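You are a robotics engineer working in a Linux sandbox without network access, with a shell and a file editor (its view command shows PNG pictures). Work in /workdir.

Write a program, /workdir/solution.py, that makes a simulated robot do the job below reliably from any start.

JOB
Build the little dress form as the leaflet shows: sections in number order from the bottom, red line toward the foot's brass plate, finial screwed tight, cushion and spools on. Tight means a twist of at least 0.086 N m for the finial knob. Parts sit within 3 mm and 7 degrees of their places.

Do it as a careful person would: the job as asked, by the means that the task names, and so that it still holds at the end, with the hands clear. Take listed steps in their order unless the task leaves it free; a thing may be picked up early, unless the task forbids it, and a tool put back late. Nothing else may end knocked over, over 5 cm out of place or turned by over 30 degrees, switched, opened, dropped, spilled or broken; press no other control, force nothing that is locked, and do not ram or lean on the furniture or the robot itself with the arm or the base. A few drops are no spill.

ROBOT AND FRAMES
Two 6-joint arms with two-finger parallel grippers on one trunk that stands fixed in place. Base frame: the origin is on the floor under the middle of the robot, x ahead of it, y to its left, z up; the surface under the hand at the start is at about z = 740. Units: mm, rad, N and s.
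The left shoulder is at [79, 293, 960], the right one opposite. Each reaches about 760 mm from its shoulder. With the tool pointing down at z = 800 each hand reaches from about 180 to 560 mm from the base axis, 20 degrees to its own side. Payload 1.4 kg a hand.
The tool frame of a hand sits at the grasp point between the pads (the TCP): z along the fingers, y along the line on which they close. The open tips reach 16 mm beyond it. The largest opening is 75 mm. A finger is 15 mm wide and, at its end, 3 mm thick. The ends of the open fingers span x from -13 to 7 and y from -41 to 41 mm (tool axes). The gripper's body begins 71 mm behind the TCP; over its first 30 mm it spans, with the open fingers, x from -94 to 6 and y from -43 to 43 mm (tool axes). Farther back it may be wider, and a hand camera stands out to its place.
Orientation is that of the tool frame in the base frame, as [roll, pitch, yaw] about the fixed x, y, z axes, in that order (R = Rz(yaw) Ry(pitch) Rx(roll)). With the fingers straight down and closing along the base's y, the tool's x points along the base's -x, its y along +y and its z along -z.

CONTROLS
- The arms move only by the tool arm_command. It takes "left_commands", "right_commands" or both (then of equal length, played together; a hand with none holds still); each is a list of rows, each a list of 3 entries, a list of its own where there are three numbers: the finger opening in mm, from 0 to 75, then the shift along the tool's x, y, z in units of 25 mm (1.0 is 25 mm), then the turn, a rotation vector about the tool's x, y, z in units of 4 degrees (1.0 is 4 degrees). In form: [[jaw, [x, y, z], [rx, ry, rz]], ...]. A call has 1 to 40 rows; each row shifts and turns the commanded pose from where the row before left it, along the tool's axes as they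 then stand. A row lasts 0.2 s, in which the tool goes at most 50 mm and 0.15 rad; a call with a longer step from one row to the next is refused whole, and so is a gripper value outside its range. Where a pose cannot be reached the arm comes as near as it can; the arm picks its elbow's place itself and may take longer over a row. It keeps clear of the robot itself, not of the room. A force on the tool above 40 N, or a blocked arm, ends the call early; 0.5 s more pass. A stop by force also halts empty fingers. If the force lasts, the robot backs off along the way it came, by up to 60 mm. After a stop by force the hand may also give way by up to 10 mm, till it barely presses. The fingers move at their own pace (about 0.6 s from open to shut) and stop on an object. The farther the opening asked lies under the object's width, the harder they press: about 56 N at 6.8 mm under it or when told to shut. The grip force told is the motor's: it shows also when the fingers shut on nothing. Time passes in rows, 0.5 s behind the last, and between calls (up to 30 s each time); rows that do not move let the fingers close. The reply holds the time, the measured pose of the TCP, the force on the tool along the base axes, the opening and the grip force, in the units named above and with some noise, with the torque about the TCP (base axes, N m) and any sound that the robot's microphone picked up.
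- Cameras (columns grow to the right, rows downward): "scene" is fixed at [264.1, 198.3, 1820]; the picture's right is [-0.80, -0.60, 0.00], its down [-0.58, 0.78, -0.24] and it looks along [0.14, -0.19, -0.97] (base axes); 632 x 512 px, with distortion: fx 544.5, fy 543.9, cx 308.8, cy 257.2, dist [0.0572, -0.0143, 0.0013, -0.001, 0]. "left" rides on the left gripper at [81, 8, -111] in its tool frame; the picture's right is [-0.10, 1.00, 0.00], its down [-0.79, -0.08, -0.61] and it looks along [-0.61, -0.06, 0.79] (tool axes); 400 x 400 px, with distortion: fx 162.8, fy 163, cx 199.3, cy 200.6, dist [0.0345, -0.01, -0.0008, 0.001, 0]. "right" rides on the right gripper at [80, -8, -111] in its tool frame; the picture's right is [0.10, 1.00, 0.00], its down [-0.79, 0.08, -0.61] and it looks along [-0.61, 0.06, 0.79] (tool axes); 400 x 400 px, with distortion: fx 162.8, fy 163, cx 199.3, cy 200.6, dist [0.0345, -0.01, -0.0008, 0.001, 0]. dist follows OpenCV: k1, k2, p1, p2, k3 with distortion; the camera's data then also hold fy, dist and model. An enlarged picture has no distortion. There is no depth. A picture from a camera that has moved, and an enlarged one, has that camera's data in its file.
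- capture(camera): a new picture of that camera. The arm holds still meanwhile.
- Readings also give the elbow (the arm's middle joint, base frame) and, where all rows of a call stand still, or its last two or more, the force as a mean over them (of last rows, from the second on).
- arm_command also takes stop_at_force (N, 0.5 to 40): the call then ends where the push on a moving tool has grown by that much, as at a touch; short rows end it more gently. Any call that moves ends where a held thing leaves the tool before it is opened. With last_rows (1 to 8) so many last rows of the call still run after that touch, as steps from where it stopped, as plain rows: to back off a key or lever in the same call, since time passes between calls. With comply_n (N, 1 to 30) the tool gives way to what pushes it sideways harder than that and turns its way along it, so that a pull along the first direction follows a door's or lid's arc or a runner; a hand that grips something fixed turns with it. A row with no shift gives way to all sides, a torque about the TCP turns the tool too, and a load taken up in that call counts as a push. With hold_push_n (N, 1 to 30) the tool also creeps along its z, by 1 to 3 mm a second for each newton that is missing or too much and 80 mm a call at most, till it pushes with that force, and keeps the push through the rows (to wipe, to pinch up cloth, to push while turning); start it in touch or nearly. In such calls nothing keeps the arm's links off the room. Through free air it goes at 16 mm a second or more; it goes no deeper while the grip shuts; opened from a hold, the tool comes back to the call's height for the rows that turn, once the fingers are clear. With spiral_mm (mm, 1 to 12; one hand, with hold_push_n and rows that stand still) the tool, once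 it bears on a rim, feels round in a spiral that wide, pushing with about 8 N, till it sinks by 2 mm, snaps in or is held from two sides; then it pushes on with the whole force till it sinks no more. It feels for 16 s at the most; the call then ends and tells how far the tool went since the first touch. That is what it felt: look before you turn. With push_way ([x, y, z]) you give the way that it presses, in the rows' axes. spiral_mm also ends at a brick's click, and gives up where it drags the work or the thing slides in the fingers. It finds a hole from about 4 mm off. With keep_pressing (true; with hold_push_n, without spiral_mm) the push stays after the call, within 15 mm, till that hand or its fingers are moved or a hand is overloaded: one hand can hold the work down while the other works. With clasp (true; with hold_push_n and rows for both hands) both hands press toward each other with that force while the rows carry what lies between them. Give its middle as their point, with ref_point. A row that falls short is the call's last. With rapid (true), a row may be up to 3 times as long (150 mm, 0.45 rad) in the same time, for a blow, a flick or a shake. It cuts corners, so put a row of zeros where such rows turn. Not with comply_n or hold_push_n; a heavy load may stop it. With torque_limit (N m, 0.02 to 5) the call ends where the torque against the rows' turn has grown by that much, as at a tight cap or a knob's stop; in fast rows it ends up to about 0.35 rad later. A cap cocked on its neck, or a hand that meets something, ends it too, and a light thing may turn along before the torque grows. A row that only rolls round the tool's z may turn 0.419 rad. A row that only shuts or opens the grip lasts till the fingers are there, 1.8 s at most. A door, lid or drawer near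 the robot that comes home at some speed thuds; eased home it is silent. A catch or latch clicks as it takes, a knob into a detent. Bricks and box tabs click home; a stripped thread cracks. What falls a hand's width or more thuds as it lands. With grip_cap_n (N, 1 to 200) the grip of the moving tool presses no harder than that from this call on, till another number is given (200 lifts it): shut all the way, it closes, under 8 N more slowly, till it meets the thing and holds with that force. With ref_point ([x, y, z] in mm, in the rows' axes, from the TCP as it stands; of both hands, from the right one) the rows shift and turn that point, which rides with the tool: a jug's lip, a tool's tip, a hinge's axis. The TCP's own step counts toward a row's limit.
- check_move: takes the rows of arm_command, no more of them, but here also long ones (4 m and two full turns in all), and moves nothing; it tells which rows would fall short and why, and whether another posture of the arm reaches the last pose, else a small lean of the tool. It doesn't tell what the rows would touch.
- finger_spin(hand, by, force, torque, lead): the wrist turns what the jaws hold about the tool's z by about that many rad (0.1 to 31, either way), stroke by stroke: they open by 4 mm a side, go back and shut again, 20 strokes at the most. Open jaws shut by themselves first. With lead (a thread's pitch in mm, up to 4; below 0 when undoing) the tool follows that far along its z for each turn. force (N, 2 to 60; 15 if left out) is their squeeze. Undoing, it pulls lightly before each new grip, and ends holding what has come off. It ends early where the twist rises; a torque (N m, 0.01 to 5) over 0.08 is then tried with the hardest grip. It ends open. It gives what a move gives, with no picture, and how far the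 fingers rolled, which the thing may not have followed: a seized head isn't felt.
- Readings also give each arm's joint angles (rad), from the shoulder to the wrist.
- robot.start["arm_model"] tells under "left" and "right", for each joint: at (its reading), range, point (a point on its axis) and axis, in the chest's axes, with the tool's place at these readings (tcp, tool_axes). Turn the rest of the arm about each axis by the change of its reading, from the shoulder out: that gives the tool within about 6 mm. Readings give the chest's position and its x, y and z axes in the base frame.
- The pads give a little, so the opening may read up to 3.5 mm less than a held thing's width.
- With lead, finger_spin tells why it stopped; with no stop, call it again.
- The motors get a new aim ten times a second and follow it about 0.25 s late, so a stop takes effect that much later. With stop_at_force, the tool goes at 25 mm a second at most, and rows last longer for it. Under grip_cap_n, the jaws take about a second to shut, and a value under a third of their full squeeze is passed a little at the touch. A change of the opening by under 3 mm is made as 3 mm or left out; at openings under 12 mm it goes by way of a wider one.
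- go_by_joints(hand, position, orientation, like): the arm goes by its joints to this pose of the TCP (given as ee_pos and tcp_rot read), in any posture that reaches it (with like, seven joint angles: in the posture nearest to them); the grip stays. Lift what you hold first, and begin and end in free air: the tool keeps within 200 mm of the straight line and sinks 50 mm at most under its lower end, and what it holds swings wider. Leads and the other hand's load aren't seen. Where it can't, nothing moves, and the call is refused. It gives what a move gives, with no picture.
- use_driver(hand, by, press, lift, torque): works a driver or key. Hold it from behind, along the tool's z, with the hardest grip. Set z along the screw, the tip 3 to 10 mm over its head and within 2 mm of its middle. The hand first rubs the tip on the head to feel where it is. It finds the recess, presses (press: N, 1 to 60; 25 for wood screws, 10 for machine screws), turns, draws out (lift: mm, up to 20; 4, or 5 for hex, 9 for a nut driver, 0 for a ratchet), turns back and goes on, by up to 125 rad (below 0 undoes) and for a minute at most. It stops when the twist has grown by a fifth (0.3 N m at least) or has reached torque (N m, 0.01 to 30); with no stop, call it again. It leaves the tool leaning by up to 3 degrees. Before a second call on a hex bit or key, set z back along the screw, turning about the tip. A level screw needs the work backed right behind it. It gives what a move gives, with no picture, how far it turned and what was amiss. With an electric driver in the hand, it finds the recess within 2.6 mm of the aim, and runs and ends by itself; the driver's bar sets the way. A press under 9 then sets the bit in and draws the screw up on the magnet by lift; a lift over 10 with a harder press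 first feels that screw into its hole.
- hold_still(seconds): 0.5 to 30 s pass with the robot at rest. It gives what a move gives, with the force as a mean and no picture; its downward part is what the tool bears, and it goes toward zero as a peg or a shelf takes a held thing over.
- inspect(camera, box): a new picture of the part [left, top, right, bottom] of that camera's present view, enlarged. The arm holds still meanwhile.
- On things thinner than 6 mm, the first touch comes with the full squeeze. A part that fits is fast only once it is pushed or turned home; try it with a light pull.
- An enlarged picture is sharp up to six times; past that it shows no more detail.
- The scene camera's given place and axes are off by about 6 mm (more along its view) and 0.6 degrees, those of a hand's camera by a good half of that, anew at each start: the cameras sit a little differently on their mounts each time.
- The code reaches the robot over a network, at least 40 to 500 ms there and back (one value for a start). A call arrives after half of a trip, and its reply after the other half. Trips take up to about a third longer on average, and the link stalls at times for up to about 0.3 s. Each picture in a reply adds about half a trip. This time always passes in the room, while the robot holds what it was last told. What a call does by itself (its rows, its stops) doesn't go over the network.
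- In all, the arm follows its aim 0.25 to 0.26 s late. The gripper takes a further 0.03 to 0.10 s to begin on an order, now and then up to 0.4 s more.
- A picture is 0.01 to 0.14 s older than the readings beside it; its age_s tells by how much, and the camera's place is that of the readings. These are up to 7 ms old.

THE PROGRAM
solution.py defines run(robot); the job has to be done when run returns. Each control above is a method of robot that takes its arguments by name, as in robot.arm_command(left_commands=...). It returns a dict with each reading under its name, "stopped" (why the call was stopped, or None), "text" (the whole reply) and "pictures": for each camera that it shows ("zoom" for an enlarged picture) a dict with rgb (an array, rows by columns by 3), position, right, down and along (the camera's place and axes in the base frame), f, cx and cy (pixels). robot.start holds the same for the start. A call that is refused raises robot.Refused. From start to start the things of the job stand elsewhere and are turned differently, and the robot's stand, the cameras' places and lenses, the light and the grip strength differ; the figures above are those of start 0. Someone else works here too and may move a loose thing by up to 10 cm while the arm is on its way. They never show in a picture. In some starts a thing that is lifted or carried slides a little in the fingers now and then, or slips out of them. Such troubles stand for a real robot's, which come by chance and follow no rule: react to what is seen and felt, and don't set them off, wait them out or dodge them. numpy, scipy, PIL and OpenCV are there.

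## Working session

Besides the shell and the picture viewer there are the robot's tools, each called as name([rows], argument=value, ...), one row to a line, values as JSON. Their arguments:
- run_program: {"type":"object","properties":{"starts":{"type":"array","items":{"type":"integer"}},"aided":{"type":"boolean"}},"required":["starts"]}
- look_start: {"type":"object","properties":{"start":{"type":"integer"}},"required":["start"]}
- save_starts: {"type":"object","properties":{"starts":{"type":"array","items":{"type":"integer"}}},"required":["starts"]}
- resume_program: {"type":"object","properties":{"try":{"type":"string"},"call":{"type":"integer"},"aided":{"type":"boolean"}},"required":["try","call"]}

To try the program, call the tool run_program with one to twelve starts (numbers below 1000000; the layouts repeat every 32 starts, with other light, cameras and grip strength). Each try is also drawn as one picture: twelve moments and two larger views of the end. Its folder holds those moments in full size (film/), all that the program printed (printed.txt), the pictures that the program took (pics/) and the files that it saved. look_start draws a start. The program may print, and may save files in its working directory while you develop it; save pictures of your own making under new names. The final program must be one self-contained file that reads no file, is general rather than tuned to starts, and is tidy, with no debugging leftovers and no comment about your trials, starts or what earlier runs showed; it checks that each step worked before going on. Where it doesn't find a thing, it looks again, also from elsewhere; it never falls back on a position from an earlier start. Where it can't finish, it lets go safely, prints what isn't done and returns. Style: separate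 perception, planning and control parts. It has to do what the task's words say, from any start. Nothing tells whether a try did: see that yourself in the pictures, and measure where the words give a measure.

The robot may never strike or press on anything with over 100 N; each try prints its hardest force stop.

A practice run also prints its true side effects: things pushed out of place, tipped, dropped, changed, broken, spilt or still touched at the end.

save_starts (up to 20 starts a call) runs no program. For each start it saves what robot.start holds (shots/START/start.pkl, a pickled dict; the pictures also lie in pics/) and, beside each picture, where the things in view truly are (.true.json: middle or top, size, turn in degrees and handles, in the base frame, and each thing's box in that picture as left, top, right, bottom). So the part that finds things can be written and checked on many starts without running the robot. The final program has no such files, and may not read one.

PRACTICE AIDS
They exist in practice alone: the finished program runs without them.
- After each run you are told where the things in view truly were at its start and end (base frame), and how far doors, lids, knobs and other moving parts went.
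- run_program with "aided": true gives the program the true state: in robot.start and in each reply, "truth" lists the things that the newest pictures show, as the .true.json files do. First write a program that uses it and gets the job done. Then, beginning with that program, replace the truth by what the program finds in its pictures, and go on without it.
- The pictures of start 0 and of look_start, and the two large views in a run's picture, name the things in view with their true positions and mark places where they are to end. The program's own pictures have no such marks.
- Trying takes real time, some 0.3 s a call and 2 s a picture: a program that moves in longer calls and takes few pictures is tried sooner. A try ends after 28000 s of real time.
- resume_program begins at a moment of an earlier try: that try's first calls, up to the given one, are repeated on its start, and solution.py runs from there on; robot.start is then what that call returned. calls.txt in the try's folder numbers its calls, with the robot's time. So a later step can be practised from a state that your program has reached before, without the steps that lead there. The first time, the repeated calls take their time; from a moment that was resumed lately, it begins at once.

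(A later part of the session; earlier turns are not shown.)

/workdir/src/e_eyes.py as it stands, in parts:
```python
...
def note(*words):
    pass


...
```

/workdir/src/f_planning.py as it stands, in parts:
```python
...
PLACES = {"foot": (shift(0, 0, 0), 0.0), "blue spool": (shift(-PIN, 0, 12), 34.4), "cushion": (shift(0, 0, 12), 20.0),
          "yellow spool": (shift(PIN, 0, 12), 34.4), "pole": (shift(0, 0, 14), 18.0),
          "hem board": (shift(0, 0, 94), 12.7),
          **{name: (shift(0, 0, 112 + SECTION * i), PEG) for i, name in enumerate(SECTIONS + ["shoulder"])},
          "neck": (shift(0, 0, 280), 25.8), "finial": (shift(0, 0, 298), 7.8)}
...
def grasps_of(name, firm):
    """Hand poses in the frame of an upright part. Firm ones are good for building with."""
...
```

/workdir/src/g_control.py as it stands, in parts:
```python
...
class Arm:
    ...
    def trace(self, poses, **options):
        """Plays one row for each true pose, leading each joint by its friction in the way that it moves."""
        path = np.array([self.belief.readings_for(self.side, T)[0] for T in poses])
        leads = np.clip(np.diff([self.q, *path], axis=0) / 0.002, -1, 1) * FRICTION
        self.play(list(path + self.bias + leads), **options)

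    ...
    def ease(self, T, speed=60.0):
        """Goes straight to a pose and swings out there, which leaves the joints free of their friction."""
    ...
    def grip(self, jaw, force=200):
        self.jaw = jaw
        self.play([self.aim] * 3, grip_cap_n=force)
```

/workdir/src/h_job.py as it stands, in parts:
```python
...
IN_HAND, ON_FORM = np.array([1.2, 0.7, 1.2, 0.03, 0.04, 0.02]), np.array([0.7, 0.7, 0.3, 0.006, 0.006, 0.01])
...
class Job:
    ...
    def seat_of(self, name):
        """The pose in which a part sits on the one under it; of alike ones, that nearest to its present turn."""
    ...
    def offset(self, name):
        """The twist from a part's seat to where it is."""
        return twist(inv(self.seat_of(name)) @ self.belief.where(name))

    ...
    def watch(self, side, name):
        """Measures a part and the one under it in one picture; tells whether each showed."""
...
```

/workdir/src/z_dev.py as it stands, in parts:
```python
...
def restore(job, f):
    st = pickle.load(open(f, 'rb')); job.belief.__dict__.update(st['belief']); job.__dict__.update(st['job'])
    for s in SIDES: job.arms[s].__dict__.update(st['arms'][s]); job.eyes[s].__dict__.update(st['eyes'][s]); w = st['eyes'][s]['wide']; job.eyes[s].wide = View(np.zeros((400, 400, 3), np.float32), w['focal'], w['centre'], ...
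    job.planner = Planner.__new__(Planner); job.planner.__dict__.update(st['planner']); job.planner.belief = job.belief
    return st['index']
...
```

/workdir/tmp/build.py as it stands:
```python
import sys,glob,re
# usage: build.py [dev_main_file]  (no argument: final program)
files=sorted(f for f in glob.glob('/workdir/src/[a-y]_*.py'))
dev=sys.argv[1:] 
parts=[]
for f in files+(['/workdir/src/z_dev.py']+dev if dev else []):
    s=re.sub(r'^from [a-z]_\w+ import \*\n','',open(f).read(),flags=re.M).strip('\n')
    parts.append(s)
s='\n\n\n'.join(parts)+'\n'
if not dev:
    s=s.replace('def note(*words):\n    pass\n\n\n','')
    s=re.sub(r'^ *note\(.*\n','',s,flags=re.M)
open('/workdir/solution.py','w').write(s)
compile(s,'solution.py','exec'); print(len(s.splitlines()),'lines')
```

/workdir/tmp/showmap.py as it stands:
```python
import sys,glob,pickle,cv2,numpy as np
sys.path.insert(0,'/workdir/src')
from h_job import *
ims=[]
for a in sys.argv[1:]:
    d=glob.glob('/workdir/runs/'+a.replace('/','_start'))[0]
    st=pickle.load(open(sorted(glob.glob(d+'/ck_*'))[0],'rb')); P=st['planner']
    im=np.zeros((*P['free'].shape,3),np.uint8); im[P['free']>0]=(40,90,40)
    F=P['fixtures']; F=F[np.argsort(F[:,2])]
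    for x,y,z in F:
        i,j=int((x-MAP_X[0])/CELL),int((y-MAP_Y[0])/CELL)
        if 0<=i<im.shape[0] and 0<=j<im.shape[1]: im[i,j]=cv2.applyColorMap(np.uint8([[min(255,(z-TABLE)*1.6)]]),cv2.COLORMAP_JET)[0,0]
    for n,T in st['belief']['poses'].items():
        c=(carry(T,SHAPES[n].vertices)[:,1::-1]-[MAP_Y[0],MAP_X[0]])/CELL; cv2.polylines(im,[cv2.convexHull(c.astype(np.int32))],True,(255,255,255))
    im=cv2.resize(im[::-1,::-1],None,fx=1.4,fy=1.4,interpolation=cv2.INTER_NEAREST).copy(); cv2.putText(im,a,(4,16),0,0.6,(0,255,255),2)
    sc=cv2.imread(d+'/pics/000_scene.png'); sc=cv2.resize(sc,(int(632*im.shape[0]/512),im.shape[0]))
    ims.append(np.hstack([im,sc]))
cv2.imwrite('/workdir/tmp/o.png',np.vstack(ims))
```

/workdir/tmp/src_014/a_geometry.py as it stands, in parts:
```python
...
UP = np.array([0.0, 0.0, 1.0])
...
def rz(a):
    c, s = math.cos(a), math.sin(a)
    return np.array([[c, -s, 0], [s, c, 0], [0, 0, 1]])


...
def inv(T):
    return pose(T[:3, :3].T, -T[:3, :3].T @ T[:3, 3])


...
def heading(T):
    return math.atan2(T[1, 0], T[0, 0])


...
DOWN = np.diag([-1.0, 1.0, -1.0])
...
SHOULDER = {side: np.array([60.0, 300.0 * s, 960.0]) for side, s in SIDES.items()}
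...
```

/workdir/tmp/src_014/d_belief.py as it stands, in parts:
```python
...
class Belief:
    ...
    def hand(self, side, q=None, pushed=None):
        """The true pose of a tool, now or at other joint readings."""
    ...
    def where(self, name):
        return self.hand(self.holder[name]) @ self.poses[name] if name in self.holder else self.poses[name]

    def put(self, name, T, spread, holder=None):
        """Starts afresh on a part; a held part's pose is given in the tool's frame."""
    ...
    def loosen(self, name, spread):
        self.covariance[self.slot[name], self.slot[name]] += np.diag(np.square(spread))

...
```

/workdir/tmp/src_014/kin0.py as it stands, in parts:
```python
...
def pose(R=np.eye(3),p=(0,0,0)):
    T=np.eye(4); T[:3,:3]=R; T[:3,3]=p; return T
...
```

```bash
cd /workdir; grep -v "measure.*True" runs/020_start0/log.txt | cut -c1-200; grep "measure shoulder" runs/020_start0/log.txt | head -6
```

```text
[c614 p2 t1319] measure shoulder q=0.38 n=84 px=0.27 False 1.59  chi=1
[c614 p2 t1319] turn 0 [-0.9  0.8  5.4] [-0.6 -0.8  0.3] [0.04, 0.03, 0.06] 
[c614 p2 t1319] TRUTH 0 -90 -1 -93 -93 -93 -94 -95 -96 -98 -99 -100 -109 -134 [[357.0, -17.0, 763.0], [358.0, -17.0, 1022.0], [360.0, -17.0, 1057.0]] 
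[c618 p3 t1328] back [-0.4  0.6  0.5] 5.32 
[c621 p4 t1335] measure shoulder q=0.30 n=66 px=0.27 False 1.53  chi=2
[c621 p4 t1335] turn 1 [0.2 0.5 5.6] [-1.1 -1.8  0.4] [0.03, 0.01, 0.06] 
[c621 p4 t1335] TRUTH 1 -90 -1 -94 -95 -96 -97 -98 -100 -101 -102 -103 -112 141 [[357.0, -17.0, 763.0], [358.0, -18.0, 1022.0], [359.0, -19.0, 1057.0]] 
[c625 p5 t1344] measure shoulder q=0.39 n=67 px=0.30 False 1.48  chi=1
[c625 p5 t1344] back [ 0.9  0.2 -0.1] 5.20 
[c628 p6 t1352] measure shoulder q=0.35 n=75 px=0.27 False 1.75  chi=3
[c628 p6 t1352] turn 2 [-0.3 -1.1  5.3] [-1.2 -3.   0.5] [0.02, -0.03, 0.07] 
[c628 p6 t1352] TRUTH 2 -90 -2 -95 -95 -97 -98 -99 -100 -101 -103 -104 -113 55 [[357.0, -17.0, 763.0], [358.0, -17.0, 1022.0], [359.0, -17.0, 1057.0]] 
[c632 p7 t1361] measure shoulder q=0.33 n=61 px=0.30 False 1.70  chi=2
[c632 p7 t1361] back [-0.9 -1.8 -0.6] 4.97 
[c635 p8 t1368] measure shoulder q=0.32 n=68 px=0.27 False 1.94  chi=2
[c635 p8 t1368] turn 3 [-0.4  1.8  5.2] [-0.7 -2.1 -0.3] [-0.05, 0.04, 0.03] 
[c635 p8 t1368] TRUTH 3 -90 -3 -96 -97 -98 -99 -100 -101 -103 -104 -105 -114 -30 [[357.0, -17.0, 763.0], [356.0, -18.0, 1022.0], [357.0, -18.0, 1056.0]] 
[c639 p9 t1377] measure shoulder q=0.31 n=58 px=0.30 False 1.90  chi=1
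[c639 p9 t1377] back [-0.3 -1.7  0.5] 4.96 
[c642 p10 t1385] measure shoulder q=0.34 n=72 px=0.27 False 2.11  chi=1
[c642 p10 t1385] turn 4 [-1.8 -1.5  4.9] [-0.5 -3.2 -1.1] [0.01, 0.04, 0.06] 
[c642 p10 t1385] TRUTH 4 -90 -3 -96 -97 -98 -100 -101 -102 -103 -104 -106 -115 -115 [[357.0, -17.0, 763.0], [356.0, -19.0, 1022.0], [357.0, -19.0, 1056.0]] 
[c646 p11 t1394] measure shoulder q=0.34 n=56 px=0.30 False 2.07  chi=2
[c646 p11 t1394] back [ 1.1  0.7 -2.2] 4.62 
[c649 p12 t1402] measure shoulder q=0.30 n=70 px=0.27 False 2.27  chi=1
[c649 p12 t1402] turn 5 [-0.1  0.1  4.7] [-1.9 -2.2  0.2] [0.02, -0.04, 0.03] 
[c649 p12 t1402] TRUTH 5 -90 -3 -96 -97 -99 -100 -101 -102 -103 -105 -106 -115 160 [[357.0, -17.0, 763.0], [357.0, -18.0, 1022.0], [358.0, -18.0, 1056.0]] 
[c653 p13 t1411] measure shoulder q=0.35 n=58 px=0.30 False 2.23  chi=2
[c653 p13 t1411] back [ 0.1 -0.  -0.5] 4.23 
[c656 p14 t1419] measure shoulder q=0.36 n=76 px=0.26 False 2.42  chi=5
[c656 p14 t1419] turn 6 [1.6 0.4 4.3] [ 0.1 -0.9 -0.1] [-0.04, -0.01, 0.07] 
[c656 p14 t1419] TRUTH 6 -90 -3 -96 -97 -99 -100 -101 -102 -104 -105 -106 -115 74 [[357.0, -17.0, 763.0], [356.0, -18.0, 1022.0], [357.0, -18.0, 1055.0]] 
[c660 p15 t1428] measure shoulder q=0.36 n=57 px=0.30 False 2.39  chi=1
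[c660 p15 t1428] back [ 1.  -0.1 -0. ] 4.07 
[c663 p16 t1436] measure shoulder q=0.35 n=75 px=0.26 False 2.55  chi=0
[c663 p16 t1436] turn 7 [-0.   1.8  4.1] [-1.6 -1.4  0.1] [0.03, -0.01, 0.04] 
[c663 p16 t1436] TRUTH 7 -90 -3 -96 -97 -99 -100 -101 -102 -104 -105 -106 -115 -12 [[357.0, -17.0, 763.0], [356.0, -18.0, 1022.0], [357.0, -18.0, 1055.0]] 
[c667 p17 t1445] measure shoulder q=0.35 n=56 px=0.30 False 2.53  chi=1
[c667 p17 t1445] back [1.8 0.2 0.6] 3.75 
[c670 p18 t1452] measure shoulder q=0.36 n=79 px=0.26 False 2.69  chi=1
[c670 p18 t1452] turn 8 [-0.5  0.6  4.1] [-1.2 -3.5  0.4] [0.03, -0.02, 0.04] 
[c670 p18 t1452] TRUTH 8 -90 -3 -96 -98 -99 -100 -101 -102 -103 -105 -106 -115 -97 [[357.0, -17.0, 763.0], [357.0, -17.0, 1022.0], [358.0, -17.0, 1055.0]] 
[c674 p19 t1461] measure shoulder q=0.34 n=61 px=0.30 False 2.66  chi=2
[c674 p19 t1461] back [-1.3 -1.1 -0.9] 3.64 
[c677 p20 t1469] measure shoulder q=0.34 n=74 px=0.26 False 2.82  chi=4
[c677 p20 t1469] turn 9 [ 1.4 -1.9  3.5] [-1.2 -2.7 -0.1] [0.03, -0.04, 0.04] 
[c677 p20 t1469] TRUTH 9 -90 -3 -96 -97 -99 -100 -101 -102 -103 -105 -106 -115 178 [[357.0, -17.0, 763.0], [356.0, -19.0, 1022.0], [357.0, -20.0, 1055.0]] 
[c681 p21 t1478] measure shoulder q=0.33 n=58 px=0.29 False 2.79  chi=1
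[c681 p21 t1478] back [ 0.4 -0.8  1.3] 3.34 
[c684 p22 t1486] measure shoulder q=0.36 n=76 px=0.26 False 2.94  chi=1
[c684 p22 t1486] turn 10 [ 2.3 -0.4  3.7] [-0.8 -3.5 -0.9] [0.02, 0.0, 0.04] 
[c684 p22 t1486] TRUTH 10 -90 -3 -96 -97 -99 -100 -101 -102 -103 -105 -106 -115 92 [[357.0, -17.0, 763.0], [355.0, -18.0, 1022.0], [356.0, -18.0, 1055.0]] 
[c688 p23 t1495] measure shoulder q=0.34 n=58 px=0.30 False 2.91  chi=2
[c688 p23 t1495] back [ 0.9 -0.2 -1.1] 3.29 
[c691 p24 t1503] measure shoulder q=0.34 n=75 px=0.26 False 3.05  chi=1
[c691 p24 t1503] turn 11 [0.7 2.8 3. ] [-1.1 -2.  -0.1] [-0.01, -0.06, 0.07] 
[c691 p24 t1503] TRUTH 11 -90 -3 -96 -97 -99 -100 -101 -102 -103 -105 -106 -115 7 [[357.0, -17.0, 763.0], [355.0, -18.0, 1022.0], [356.0, -18.0, 1054.0]] 
[c695 p25 t1512] measure shoulder q=0.37 n=62 px=0.29 False 3.03  chi=2
[c695 p25 t1512] back [ 1.8 -0.1 -0.9] 2.80 
[c698 p26 t1520] measure shoulder q=0.36 n=83 px=0.26 False 3.16  chi=2
[c698 p26 t1520] turn 12 [0.8 0.7 3. ] [-1.5 -3.2 -0.6] [0.03, 0.02, 0.07] 
[c698 p26 t1520] TRUTH 12 -90 -3 -96 -97 -99 -100 -101 -102 -103 -105 -106 -115 -78 [[357.0, -17.0, 763.0], [358.0, -17.0, 1022.0], [359.0, -17.0, 1054.0]] 
[c702 p27 t1529] measure shoulder q=0.36 n=63 px=0.29 False 3.14  chi=3
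[c702 p27 t1529] back [ 1.4  0.5 -0.4] 2.57 
[c705 p28 t1537] measure shoulder q=0.36 n=81 px=0.26 False 3.27  chi=3
[c705 p28 t1537] turn 13 [-0.1  1.   2.4] [-0.1 -2.1  0.8] [0.01, -0.01, 0.03] 
[c705 p28 t1537] TRUTH 13 -90 -3 -96 -97 -99 -100 -101 -102 -103 -105 -106 -115 -164 [[357.0, -17.0, 763.0], [358.0, -18.0, 1022.0], [359.0, -18.0, 1054.0]] 
[c709 p29 t1546] measure shoulder q=0.39 n=69 px=0.29 False 3.25  chi=4
[c709 p29 t1546] back [-0.7  0.2  1.3] 2.38 
[c712 p30 t1554] measure shoulder q=0.31 n=67 px=0.26 False 3.38  chi=10
[c712 p30 t1554] turn 14 [ 2.1 -1.2  2.7] [-1.3 -3.2 -0.5] [0.06, 0.02, 0.04] 
[c712 p30 t1554] TRUTH 14 -90 -3 -96 -97 -99 -100 -101 -102 -103 -105 -106 -115 111 [[357.0, -17.0, 763.0], [356.0, -18.0, 1022.0], [357.0, -18.0, 1054.0]] 
[c716 p31 t1563] measure shoulder q=0.37 n=64 px=0.29 False 3.36  chi=7
[c716 p31 t1563] back [ 0.6 -0.4  0.7] 2.45 
[c719 p32 t1570] measure shoulder q=0.39 n=86 px=0.26 False 3.48  chi=5
[c719 p32 t1570] turn 15 [0.7 1.2 2.5] [-1.3 -2.4 -0.5] [0.0, -0.01, 0.02] 
[c719 p32 t1570] TRUTH 15 -90 -3 -96 -98 -99 -100 -101 -102 -104 -105 -106 -115 26 [[357.0, -17.0, 763.0], [356.0, -18.0, 1022.0], [357.0, -18.0, 1054.0]] 
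[c723 p33 t1580] measure shoulder q=0.32 n=57 px=0.29 False 3.46  chi=7
[c723 p33 t1580] back [-1.  -0.3 -0.7] 2.14 
[c726 p34 t1587] measure shoulder q=0.37 n=81 px=0.26 False 3.58  chi=5
[c726 p34 t1587] turn 16 [-3.3  1.7  2.1] [-1.  -2.7 -0.2] [0.07, -0.02, 0.07] 
[c726 p34 t1587] TRUTH 16 -90 -3 -96 -98 -99 -100 -101 -102 -104 -105 -106 -115 -59 [[357.0, -17.0, 763.0], [356.0, -18.0, 1022.0], [357.0, -18.0, 1053.0]] 
[c730 p35 t1596] measure shoulder q=0.37 n=59 px=0.29 False 3.56  chi=12
[c730 p35 t1596] back [ 2.1 -0.7 -1.6] 1.41 
[c733 p36 t1604] turn 17 [-2.3 -2.2  3. ] [-0.7 -2.6  0.3] [0.05, 0.0, 0.03] 
[c733 p36 t1604] TRUTH 17 -90 -3 -96 -98 -99 -100 -101 -102 -104 -105 -106 -115 -144 [[357.0, -17.0, 763.0], [356.0, -17.0, 1022.0], [357.0, -17.0, 1053.0]] 
[c737 p37 t1613] measure shoulder q=0.39 n=60 px=0.29 False 1.70  chi=9
[c737 p37 t1613] back [-1.4 -1.5  0.4] 2.48 
[c740 p38 t1621] measure shoulder q=0.38 n=82 px=0.26 False 1.80  chi=9
[c740 p38 t1621] turn 18 [ 4.3 -2.3  3.1] [-1.3 -3.1 -0.3] [-0.03, -0.01, 0.03] 
[c740 p38 t1621] TRUTH 18 -90 -3 -96 -97 -99 -100 -101 -102 -103 -105 -106 -114 131 [[357.0, -17.0, 763.0], [354.0, -19.0, 1022.0], [355.0, -19.0, 1053.0]] 
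[c744 p39 t1630] measure shoulder q=0.37 n=57 px=0.30 False 1.90  chi=15
[c744 p39 t1630] back [ 1.3  0.5 -1.8] 2.30 
[c747 p40 t1638] measure shoulder q=0.33 n=76 px=0.26 False 1.99  chi=1
[c747 p40 t1638] turn 19 [1.2 0.8 2.1] [-0.6 -4.1 -0.6] [0.03, 0.03, 0.05] 
[c747 p40 t1638] TRUTH 19 -90 -3 -96 -97 -99 -100 -101 -102 -103 -105 -106 -115 45 [[357.0, -17.0, 763.0], [357.0, -17.0, 1022.0], [358.0, -17.0, 1052.0]] 
[c751 p41 t1647] measure shoulder q=0.40 n=61 px=0.29 False 2.07  chi=10
[c751 p41 t1647] back [ 0.4 -0.4 -0.6] 1.82 
[c754 p42 t1655] measure shoulder q=0.49 n=116 px=0.26 False 2.16  chi=93
[c754 p42 t1655] turn 20 [-2.3  2.7  2.1] [-0.3 -2.  -0.2] [0.08, -0.02, 0.03] 
[c754 p42 t1655] TRUTH 20 -90 -3 -96 -98 -99 -100 -101 -102 -104 -105 -106 -115 -41 [[357.0, -17.0, 763.0], [356.0, -17.0, 1022.0], [357.0, -18.0, 1052.0]] 
[c758 p43 t1664] measure shoulder q=0.37 n=59 px=0.29 False 2.23  chi=15
[c758 p43 t1664] back [ 1.2  0.7 -0.9] 1.67 
[c761 p44 t1672] measure shoulder q=0.45 n=109 px=0.26 False 2.31  chi=73
[c761 p44 t1672] turn 21 [-0.2 -0.6  2. ] [-0.8 -2.3 -0.2] [0.06, 0.0, 0.07] 
[c761 p44 t1672] TRUTH 21 -90 -3 -96 -97 -99 -100 -101 -102 -104 -105 -106 -115 -126 [[357.0, -17.0, 763.0], [358.0, -18.0, 1022.0], [359.0, -18.0, 1052.0]] 
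[c765 p45 t1681] measure shoulder q=0.39 n=59 px=0.29 False 2.38  chi=7
[c765 p45 t1681] back [-0.1  0.8 -1.3] 1.43 
[c768 p46 t1689] measure shoulder q=0.41 n=96 px=0.26 False 2.46  chi=62
[c768 p46 t1689] turn 22 [ 1.4 -0.3  1.6] [-0.3 -2.8  0.2] [-0.01, 0.0, 0.01] 
[c768 p46 t1689] TRUTH 22 -90 -3 -96 -97 -99 -100 -101 -102 -103 -105 -106 -114 149 [[357.0, -17.0, 763.0], [357.0, -18.0, 1022.0], [358.0, -19.0, 1052.0]] 
[c772 p47 t1698] measure shoulder q=0.39 n=69 px=0.29 False 2.53  chi=2
[c772 p47 t1698] back [-1.  -1.5 -1.4] 1.04 
[c775 p48 t1706] measure shoulder q=0.36 n=83 px=0.26 False 2.60  chi=14
[c775 p48 t1706] turn 23 [1.4 2.3 1.2] [-0.6 -2.3  0.3] [-0.02, -0.04, 0.06] 
[c775 p48 t1706] TRUTH 23 -90 -3 -96 -98 -99 -100 -101 -102 -104 -105 -106 -114 64 [[357.0, -17.0, 763.0], [356.0, -19.0, 1022.0], [357.0, -19.0, 1051.0]] 
[c779 p49 t1715] back [-2.6 -1.8  1.1] -0.20 
[c782 p50 t1723] turn 24 [0.6 0.7 0.3] [-1.3 -3.  -1.6] [0.06, 0.01, 0.05] 
[c782 p50 t1723] TRUTH 24 -90 -3 -96 -97 -98 -100 -101 -102 -103 -105 -106 -114 -21 [[357.0, -17.0, 763.0], [354.0, -18.0, 1022.0], [355.0, -18.0, 1051.0]] 
[c786 p51 t1732] back [ 2.1 -1.1  0.2] -1.14 
[c789 p52 t1742] measure shoulder q=0.31 n=74 px=0.26 False 1.41  chi=13
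[c789 p52 t1742] turn 25 [-0.5  1.6  0.1] [-0.9 -1.1  0.6] [0.03, 0.03, 0.08] 
[c789 p52 t1742] TRUTH 25 -90 -4 -99 -100 -102 -103 -105 -107 -109 -110 -112 -120 -76 [[357.0, -17.0, 763.0], [356.0, -18.0, 1022.0], [357.0, -18.0, 1051.0]] 
[c793 p53 t1751] back [ 1.7 -0.1 -0.2] -1.13 
[c796 p54 t1761] measure shoulder q=0.36 n=85 px=0.26 False 1.44  chi=6
[c796 p54 t1761] turn 26 [-1.6 -0.  -0.7] [ 0.2 -1.1 -0.3] [-0.02, -0.04, 0.09] 
[c796 p54 t1761] TRUTH 26 -90 -4 -99 -100 -102 -103 -105 -107 -108 -110 -112 -120 -76 [[357.0, -17.0, 763.0], [355.0, -18.0, 1022.0], [356.0, -18.0, 1051.0]] 
[c800 p55 t1770] back [ 0.  -0.3  0.8] -1.20 
[c803 p56 t1780] measure shoulder q=0.36 n=88 px=0.26 False 1.45  chi=0
[c803 p56 t1780] turn 27 [-0.6 -1.8 -0.6] [-1.7 -3.4  0.5] [0.1, 0.02, 0.12] 
[c803 p56 t1780] TRUTH 27 -90 -4 -98 -100 -101 -103 -105 -106 -108 -110 -111 -120 -77 [[357.0, -17.0, 763.0], [357.0, -18.0, 1022.0], [358.0, -18.0, 1051.0]] 
[c807 p57 t1789] back [0.3 0.2 0.4] -1.33 
[c809 p57 t1798] STOPPED arm_command stopped in row 20 (right hand): the held thing left the tool; the commanded pose is now the measured one 
[c809 p57 t1798] STOP stopped in row 20 (right hand): the held thing left the tool; the commanded pose is now the measured one 
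[c810 p58 t1798] measure finial q=0.25 n=29 px=0.25 False 2.08  chi=15
[c810 p58 t1798] measure shoulder q=0.17 n=41 px=0.26 False 1.45  chi=15
[c810 p58 t1798] turn 28 [-0.5 -1.2 -1.6] [0.1 1.4 0.9] [0.03, 0.02, -0.01] 
[c810 p58 t1798] TRUTH 28 -90 -2 -92 -93 -94 -95 -96 -97 -98 -99 -99 -108 -65 [[357.0, -17.0, 763.0], [375.0, -17.0, 1022.0], [379.0, -17.0, 1051.0]] 
[c810 p58 t1798] cpu 3.68 
[c612 p1 t1314] measure shoulder q=0.74 n=148 px=0.30 True 0.90  chi=5
[c614 p2 t1319] measure shoulder q=0.38 n=84 px=0.27 False 1.59  chi=1
[c618 p3 t1328] measure shoulder q=0.41 n=74 px=0.30 True 1.57  chi=11
[c621 p4 t1335] measure shoulder q=0.30 n=66 px=0.27 False 1.53  chi=2
[c625 p5 t1344] measure shoulder q=0.39 n=67 px=0.30 False 1.48  chi=1
[c628 p6 t1352] measure shoulder q=0.35 n=75 px=0.27 False 1.75  chi=3
```

```bash
cd /workdir; ls runs/020_start0/*.pkl; cat > tmp/main_fin2.py <<'E'
def tell(r, tag):
    d = {t['name'][:6]: t for t in r.last_truth}
    return 'TRUTH ' + ' '.join('%s' % int(d[n]['yaw']) if n in d else '.' for n in ['iron f','turned','hem bo','hem se','hip se','seat s','belly ','waist ','rib se','bust s','should','neck p','finial']) + ' rel %d ' % ((d['finial']['yaw'] - d['should']['yaw'] + 180) % 360 - 180) + [[int(v) for v in d[n]['centre']] for n in ('iron f', 'should', 'finial') if n in d].__repr__()
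def dev_main(job, r):
    restore(job, '/workdir/runs/020_start0/ck_0772_near.pkl'); r.n = 772
    name = 'finial'; belief = job.belief; side = 'right'
    arm = job.arms[side]; entry = PLACES[name][1]; eye = job.eyes[side]
    b = math.atan2(*(belief.where('shoulder')[:2, 3] - SHOULDER[side][:2])[::-1])
    belief.put('shoulder', belief.where('shoulder') @ pose(rz(heading(inv(belief.where('shoulder')) @ belief.where('foot')) - 0.27)), np.array([2, 2, 1, .01, .01, .05]))
    job.watch(side, name); job.watch(side, name)
    G = [g.hand for g in grasps_of(name, True) if abs(heading(g.hand @ pose(DOWN))) < 1e-6 and abs(math.acos(-g.hand[2, 2]) - 0.68) < 0.01][0]
    centre = job.seat_of(name)[:3, 3].copy()
    def at(az, h): return pose(rz(az), centre + UP * h) @ G
    def log(tag):
        last = r.log[-1][2]
        belief.loosen('shoulder', [1, 1, .3, .005, .005, .03]); job.watch(side, name)
        note(tag, job.offset(name)[:3], 'yaw %.1f' % math.degrees(heading(inv(belief.where('foot')) @ belief.where('shoulder'))), 'gap', arm.gap, arm.force, str(last[side + '_torque']), tell(r, tag))
    h = 0.5
    for stroke in range(3):
        arm.ease(at(b + 0.75, h)); log('back')
        arm.grip(0, 200); belief.put(name, inv(belief.hand(side)) @ belief.where(name), IN_HAND, side)
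        log('shut')
        if stroke == 2: break
        arm.trace([at(b + 0.75 - 0.075 * (k + 1), h) for k in range(20)]); log('turn')
        now = belief.where(name).copy()
        arm.grip(44); belief.put(name, now, ON_FORM * 2)
        arm.trace([at(b + 0.75 - 0.125 * k, h) for k in range(11, -1, -1)])
    az = b + 0.75
    for step in [0.2] * 2 + [0.05] * 20:
        arm.trace([at(az - step * (k + 1) / 3, 0) for k in range(3)]); az -= step
        log('az %.0f' % math.degrees(b + 0.75 - az))
    now = belief.where(name).copy()
    arm.grip(44); belief.put(name, now, ON_FORM * 2); log('open')
E
python3 tmp/build.py tmp/main_fin2.py
```

```text
runs/020_start0/ck_0758_near.pkl
runs/020_start0/ck_0772_near.pkl
runs/020_start0/ck_0810_tight.pkl
runs/020_start0/log.pkl
runs/020_start0/log_marks.pkl
1894 lines
```

resume_program(try="020_start0", call=772, aided=true)

```text
start 0: the program ran to its end; ended at 1775 s after 68 calls; force stops 0; side effects: none; picture: runs/021_start0/film.png
truly, at the start (base frame, mm): iron foot middle [544.0, 72.0, 763.0], turned -90.0 degrees; pin cushion ring middle [523.0, 288.0, 750.0], turned -89.0 degrees; turned pole middle [451.0, 446.0, 786.0], turned 109.0 degrees; hem board middle [398.0, 20.0, 753.0], turned -178.0 degrees; hem section middle [514.0, -302.0, 754.0], turned -16.0 degrees; hip section middle [393.0, 153.0, 754.0], turned -154.0 degrees; seat section middle [400.0, -126.0, 755.0], turned -91.0 degrees; belly section middle [528.0, 429.0, 754.0], turned 45.0 degrees; waist section middle [370.0, -339.0, 754.0], turned 126.0 degrees; rib section middle [411.0, 285.0, 754.0], turned -62.0 degrees; bust section middle [666.0, -321.0, 754.0], turned 105.0 degrees; shoulder section middle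 [494.0, -173.0, 763.0], turned 70.0 degrees; neck piece middle [331.0, -183.0, 749.0], turned -70.0 degrees; short thread spool middle [404.0, -207.0, 756.0], turned -54.0 degrees; short thread spool middle [632.0, -236.0, 756.0], turned -86.0 degrees; finial knob middle [635.0, -25.0, 754.0], turned -107.0 degrees
truly, at the end (base frame, mm): iron foot middle [357.0, -17.0, 763.0], turned -90.0 degrees; pin cushion ring middle [358.0, -18.0, 762.0], turned -167.0 degrees; hem board middle [358.0, -17.0, 847.0], turned -88.0 degrees; hem section middle [359.0, -18.0, 866.0], turned -88.0 degrees; hip section middle [359.0, -18.0, 887.0], turned -86.0 degrees; seat section middle [359.0, -18.0, 908.0], turned -88.0 degrees; belly section middle [357.0, -18.0, 929.0], turned -89.0 degrees; waist section middle [356.0, -18.0, 950.0], turned -89.0 degrees; rib section middle [352.0, -19.0, 971.0], turned -90.0 degrees; bust section middle [352.0, -19.0, 992.0], turned -91.0 degrees; shoulder section middle [356.0, -19.0, 1022.0], turned -91.0 degrees; neck piece middle [357.0, -19.0, 1028.0], turned -101.0 degrees; short thread spool middle [358.0, 45.0, 768.0], turned 10.0 degrees; finial knob middle [357.0, -19.0, 1051.0], turned -67.0 degrees; pearl middle [438.0, 547.0, 750.0], turned -90.0 degrees; short diamond point middle [448.0, 660.0, 788.0], turned -90.0 degrees
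```

```bash
cd /workdir; grep -v "measure.*True" runs/021_start0/log.txt | cut -c1-230; grep "measure shoulder" runs/021_start0/log.txt | head -8
```

```text
[c776 p3 t1703] back [-0.3 -0.4  0.4] yaw -15.6 gap 44.30 [1.3 0.4 0.7] [0.01, -0.02, -0.02] TRUTH -90 . -96 -97 -98 -100 -101 -102 -103 -104 -105 -114 149 rel -106 [[357, -17, 763], [356, -19, 1022], [357, -19, 1052]] 
[c778 p4 t1705] shut [0.  0.  0.6] yaw -15.5 gap 26.70 [1.  0.8 0.5] [-0.03, 0.01, -0.01] TRUTH -90 . -96 -97 -98 -100 -101 -102 -103 -104 -105 -114 149 rel -106 [[357, -17, 763], [356, -19, 1022], [357, -19, 1052]] 
[c780 p5 t1710] turn [ 0.2 -0.   0.4] yaw -15.4 gap 26.70 [-0.8 -2.   0.6] [0.07, -0.04, 0.06] TRUTH -90 . -96 -97 -99 -100 -101 -102 -103 -105 -106 -114 63 rel 169 [[357, -17, 763], [356, -18, 1022], [357, -18, 1052]] 
[c784 p6 t1719] back [-0.2  0.3  0.4] yaw -15.4 gap 43.70 [1.3 0.3 0.6] [-0.03, 0.04, 0.0] TRUTH -90 . -96 -97 -98 -100 -101 -102 -103 -104 -105 -114 64 rel 169 [[357, -17, 763], [356, -19, 1022], [357, -19, 1051]] 
[c786 p7 t1721] shut [-0.1  0.2  0.4] yaw -15.5 gap 26.60 [0.9 0.4 1.1] [0.0, -0.01, 0.01] TRUTH -90 . -96 -97 -98 -100 -101 -102 -103 -104 -105 -114 64 rel 169 [[357, -17, 763], [355, -19, 1022], [356, -19, 1051]] 
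[c788 p8 t1726] turn [0.1 0.2 0.1] yaw -15.5 gap 26.60 [-0.5 -2.3  0.1] [0.02, 0.01, 0.07] TRUTH -90 . -96 -98 -99 -100 -101 -102 -104 -105 -106 -114 -22 rel 84 [[357, -17, 763], [356, -17, 1022], [358, -17, 1052]] 
[c792 p9 t1735] back [0.1 0.1 0. ] yaw -15.4 gap 43.60 [0.5 0.6 0.1] [0.01, -0.01, 0.01] TRUTH -90 . -96 -97 -98 -100 -101 -102 -103 -104 -105 -114 -21 rel 84 [[357, -17, 763], [356, -19, 1022], [357, -19, 1051]] 
[c794 p10 t1737] shut [-0.2  0.   0.1] yaw -15.0 gap 26.30 [-0.3 -0.2 -0.1] [0.01, -0.04, -0.01] TRUTH -90 . -96 -97 -98 -99 -101 -102 -103 -104 -105 -113 -21 rel 84 [[357, -17, 763], [356, -19, 1022], [357, -19, 1051]] 
[c796 p11 t1739] az 11 [-0.2 -0.1  0.1] yaw -15.3 gap 26.30 [3.  0.7 2.7] [-0.02, 0.01, 0.01] TRUTH -90 . -96 -97 -98 -100 -101 -102 -103 -104 -106 -114 -33 rel 73 [[357, -17, 763], [355, -21, 1023], [356, -21, 1053]] 
[c798 p12 t1740] az 23 [ 1.   0.3 -0.5] yaw -16.5 gap 26.30 [0.6 0.8 0.3] [0.01, 0.02, 0.04] TRUTH -90 . -96 -97 -99 -100 -101 -102 -103 -105 -106 -115 -44 rel 62 [[357, -17, 763], [355, -20, 1023], [356, -20, 1053]] 
[c800 p13 t1742] az 26 [ 0.   0.2 -0.1] yaw -16.0 gap 26.30 [2.6 1.8 1. ] [0.0, 0.02, 0.04] TRUTH -90 . -96 -97 -99 -100 -101 -102 -104 -105 -106 -115 -47 rel 59 [[357, -17, 763], [354, -21, 1023], [355, -21, 1053]] 
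[c802 p14 t1743] az 29 [ 0.1  0.1 -0.1] yaw -16.3 gap 26.30 [ 1.8  0.5 -0.9] [0.02, -0.02, 0.08] TRUTH -90 . -96 -98 -99 -100 -101 -103 -104 -105 -106 -115 -50 rel 56 [[357, -17, 763], [354, -21, 1023], [355, -21, 1053]] 
[c804 p15 t1745] az 32 [ 1.5  1.  -1.1] yaw -17.9 gap 26.30 [ 1.1 -0.7 -1.3] [0.01, -0.01, 0.02] TRUTH -90 . -97 -98 -99 -100 -102 -103 -104 -106 -107 -116 -53 rel 54 [[357, -17, 763], [354, -20, 1023], [355, -20, 1052]] 
[c806 p16 t1747] az 34 [ 1.6  1.2 -0.9] yaw -18.3 gap 26.30 [1.7 0.  0.2] [-0.03, 0.0, 0.03] TRUTH -90 . -97 -98 -99 -101 -102 -103 -105 -106 -108 -117 -55 rel 53 [[357, -17, 763], [354, -20, 1023], [356, -20, 1053]] 
[c808 p17 t1748] az 37 [ 1.6  1.3 -1.1] yaw -19.5 gap 26.30 [0.4 1.2 0.4] [0.0, 0.05, 0.12] TRUTH -90 . -97 -98 -100 -101 -103 -104 -106 -107 -108 -118 -58 rel 50 [[357, -17, 763], [354, -20, 1023], [355, -20, 1053]] 
[c810 p18 t1750] az 40 [ 1.6  1.3 -1. ] yaw -20.3 gap 26.30 [2.5 1.3 1.7] [-0.01, 0.05, 0.06] TRUTH -90 . -98 -99 -100 -102 -103 -105 -106 -108 -110 -119 -61 rel 49 [[357, -17, 763], [354, -20, 1023], [355, -20, 1053]] 
[c812 p19 t1752] az 43 [ 1.6  1.2 -1. ] yaw -21.4 gap 26.30 [-0.1 -0.7 -1.8] [0.0, -0.04, 0.1] TRUTH -90 . -98 -99 -101 -102 -104 -106 -107 -109 -110 -120 -64 rel 46 [[357, -17, 763], [354, -20, 1023], [355, -20, 1053]] 
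[c814 p20 t1753] az 46 [ 1.8  1.2 -1.2] yaw -22.6 gap 26.30 [ 0.1 -0.1 -0.8] [0.02, -0.01, 0.07] TRUTH -90 . -98 -100 -101 -103 -105 -107 -108 -110 -112 -121 -67 rel 45 [[357, -17, 763], [354, -20, 1023], [355, -20, 1053]] 
[c816 p21 t1755] az 49 [ 1.8  1.2 -1.1] yaw -23.9 gap 26.30 [-0.4 -2.2  0.6] [0.01, 0.03, 0.12] TRUTH -90 . -99 -100 -102 -104 -105 -107 -109 -111 -113 -122 -70 rel 43 [[357, -17, 763], [354, -19, 1024], [355, -20, 1053]] 
[c818 p22 t1757] az 52 [ 1.7  1.2 -1.1] yaw -24.9 gap 26.30 [-1.  -0.9  0. ] [0.01, 0.0, 0.14] TRUTH -90 . -99 -101 -102 -104 -106 -108 -110 -112 -114 -123 -72 rel 42 [[357, -17, 763], [354, -19, 1023], [355, -19, 1053]] 
[c820 p23 t1758] az 54 [ 1.5  1.1 -1. ] yaw -25.5 gap 26.30 [-0.7 -1.1 -0.1] [0.02, -0.01, 0.11] TRUTH -90 . -100 -101 -103 -105 -107 -109 -111 -113 -115 -124 -75 rel 40 [[357, -17, 763], [354, -18, 1023], [355, -18, 1053]] 
[c822 p24 t1760] az 57 [ 1.4  0.8 -0.9] yaw -26.4 gap 26.30 [-1.8 -2.8  0.1] [-0.01, -0.04, 0.19] TRUTH -90 . -100 -102 -103 -105 -107 -110 -112 -114 -116 -125 -78 rel 38 [[357, -17, 763], [355, -18, 1023], [356, -18, 1053]] 
[c824 p25 t1761] az 60 [ 1.2  0.7 -0.9] yaw -27.5 gap 26.30 [-0.8 -0.9  0. ] [0.02, -0.03, 0.18] TRUTH -90 . -100 -102 -104 -106 -108 -110 -113 -115 -117 -126 -80 rel 37 [[357, -17, 763], [355, -17, 1023], [356, -18, 1053]] 
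[c826 p26 t1763] az 63 [ 1.   0.5 -0.8] yaw -28.6 gap 26.30 [-0.1 -1.2 -0.1] [-0.04, -0.02, 0.18] TRUTH -90 . -101 -103 -105 -107 -109 -111 -113 -116 -118 -127 -83 rel 35 [[357, -17, 763], [355, -17, 1023], [356, -18, 1053]] 
[c828 p27 t1765] az 66 [ 1.1  0.7 -0.8] yaw -29.7 gap 26.30 [-0.4 -0.3 -0.1] [0.01, 0.0, 0.2] TRUTH -90 . -101 -103 -105 -107 -109 -112 -114 -116 -119 -128 -86 rel 33 [[357, -17, 763], [355, -17, 1023], [356, -17, 1053]] 
[c830 p28 t1766] az 69 [ 1.3  0.8 -0.9] yaw -31.5 gap 26.30 [ 0.6 -1.3 -0.3] [0.05, -0.01, 0.22] TRUTH -90 . -103 -104 -107 -109 -111 -114 -116 -118 -120 -130 -89 rel 31 [[357, -17, 763], [355, -17, 1023], [356, -17, 1053]] 
[c832 p29 t1768] az 72 [ 1.3  0.7 -0.9] yaw -32.5 gap 26.30 [-1.3 -3.7 -0.5] [0.0, -0.02, 0.23] TRUTH -90 . -103 -105 -107 -109 -112 -114 -117 -119 -121 -131 -92 rel 29 [[357, -17, 763], [355, -17, 1023], [356, -17, 1052]] 
[c834 p30 t1769] az 74 [ 0.   0.1 -0.2] yaw -32.1 gap 26.30 [-0.5 -1.6 -0.2] [0.05, -0.01, 0.23] TRUTH -90 . -103 -105 -108 -110 -112 -115 -118 -120 -122 -132 -95 rel 27 [[357, -17, 763], [354, -17, 1023], [355, -17, 1052]] 
[c836 p31 t1771] az 77 [-0.  -0.  -0.1] yaw -32.9 gap 26.30 [0.4 0.7 0.9] [-0.06, -0.02, 0.22] TRUTH -90 . -104 -106 -108 -110 -113 -116 -118 -121 -123 -133 -97 rel 26 [[357, -17, 763], [354, -17, 1023], [355, -17, 1052]] 
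[c838 p32 t1773] az 80 [-0.2 -0.1  0. ] yaw -33.8 gap 26.30 [ 0.3 -1.7 -0.2] [0.02, -0.04, 0.27] TRUTH -90 . -104 -106 -109 -111 -114 -116 -119 -122 -124 -134 -100 rel 24 [[357, -17, 763], [353, -17, 1023], [354, -17, 1053]] 
[c840 p33 t1774] measure shoulder q=0.11 n=25 px=0.27 False 2.14  chi=8
[c840 p33 t1774] open [ 2.5 -1.  -1.7] yaw -33.7 gap 44.30 [ 0.4 -0.8  0.1] [-0.02, 0.02, 0.02] TRUTH -90 . -88 -88 -86 -88 -89 -89 -90 -91 -91 -101 -67 rel 24 [[357, -17, 763], [356, -19, 1022], [357, -19, 1051]] 
[c840 p33 t1774] cpu 1.60 
[c773 p1 t1698] measure shoulder q=0.82 n=107 px=0.29 True 3.92  chi=8
[c774 p2 t1698] measure shoulder q=0.76 n=133 px=0.29 True 0.94  chi=1
[c776 p3 t1703] measure shoulder q=0.76 n=122 px=0.28 True 2.14  chi=1
[c778 p4 t1705] measure shoulder q=0.78 n=129 px=0.28 True 2.13  chi=0
[c780 p5 t1710] measure shoulder q=0.73 n=164 px=0.26 True 2.53  chi=4
[c784 p6 t1719] measure shoulder q=0.76 n=124 px=0.28 True 2.45  chi=2
[c786 p7 t1721] measure shoulder q=0.71 n=125 px=0.28 True 2.13  chi=1
[c788 p8 t1726] measure shoulder q=0.79 n=183 px=0.26 True 2.49  chi=5
```

```bash
cd /workdir
for s in 0 1 4 5 6 8; do echo == $s; grep "measure foot\|identify.*foot 0\.[3-9].. r1" runs/015_start$s/log.txt | cut -c1-110 | awk '{print $2,$4,$5,$6,$7,$8,$9}' | tr '\n' ';' | cut -c1-700; echo; done; python3 tmp/showmap.py 015/5 015/8
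```

```text
== 0
p23 measure foot q=0.77 n=112 px=2.06 True;p28 measure foot q=0.86 n=124 px=1.94 True;p34 measure foot q=0.85 n=151 px=1.85 True;p40 measure foot q=0.88 n=87 px=2.80 True;p44 measure foot q=0.80 n=57 px=3.53 True;p47 measure foot q=0.86 n=115 px=2.08 True;p48 measure foot q=0.87 n=97 px=2.43 True;p49 measure foot q=0.88 n=153 px=1.79 True;p64 measure foot q=0.70 n=247 px=0.50 True;p66 measure foot q=0.51 n=175 px=0.47 True;p67 measure foot q=0.49 n=170 px=0.51 False;p67 measure foot q=0.49 n=169 px=0.51 False;p67 measure foot q=0.48 n=164 px=0.51 False;

== 1
p34 measure foot q=0.90 n=118 px=2.27 True;p42 measure foot q=0.76 n=94 px=2.25 True;p43 measure foot q=0.85 n=144 px=1.68 True;p44 measure foot q=0.85 n=110 px=2.13 True;

== 4
p34 measure foot q=0.79 n=132 px=1.79 True;p38 measure foot q=0.83 n=92 px=2.55 True;p43 measure foot q=0.84 n=70 px=2.93 True;p45 measure foot q=0.81 n=143 px=1.64 True;p47 measure foot q=0.84 n=145 px=1.68 True;p48 measure foot q=0.87 n=137 px=1.94 True;

== 5
p40 measure foot q=0.78 n=108 px=2.05 True;p42 measure foot q=0.84 n=82 px=2.55 True;p49 measure foot q=0.77 n=59 px=2.83 True;p50 measure foot q=0.85 n=147 px=1.77 True;p53 measure foot q=0.83 n=147 px=1.68 True;p54 measure foot q=0.82 n=161 px=1.66 True;p57 measure foot q=0.80 n=193 px=1.14 True;p64 measure foot q=0.65 n=65 px=2.21 True;p70 measure foot q=0.64 n=225 px=0.51 True;p72 measure foot q=0.45 n=153 px=0.47 False;

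== 6
p14 measure foot q=0.77 n=59 px=3.03 True;p17 measure foot q=0.74 n=116 px=1.75 True;p25 measure foot q=0.85 n=154 px=1.65 True;p28 measure foot q=0.90 n=143 px=1.88 True;p34 measure foot q=0.83 n=100 px=2.50 True;p37 measure foot q=0.79 n=64 px=3.17 True;p40 measure foot q=0.80 n=142 px=1.67 True;p41 measure foot q=0.82 n=85 px=2.29 True;p42 measure foot q=0.81 n=147 px=1.69 True;p51 measure foot q=0.87 n=152 px=1.52 True;p57 measure foot q=0.68 n=239 px=0.55 True;p59 measure foot q=0.67 n=228 px=0.46 True;p60 measure foot q=0.60 n=202 px=0.48 True;p62 measure foot q=0.61 n=206 px=0.48 True;p63 measure foot q=0.73 n=223 px=0.50 True;p90 measure foot q=0.65 n=209 px=0.49 True;p91 measure foo

== 8
p34 measure foot q=0.89 n=101 px=2.33 True;p45 measure foot q=0.83 n=143 px=1.85 True;p49 measure foot q=0.86 n=144 px=1.70 True;p51 measure foot q=0.83 n=148 px=1.54 True;p54 measure foot q=0.87 n=93 px=2.63 True;p60 measure foot q=0.87 n=65 px=3.57 True;p73 measure foot q=0.87 n=126 px=2.00 True;p75 measure foot q=0.89 n=100 px=2.31 True;p81 measure foot q=0.79 n=134 px=1.85 True;p84 measure foot q=0.84 n=143 px=1.69 True;p86 measure foot q=0.86 n=145 px=1.52 True;
```

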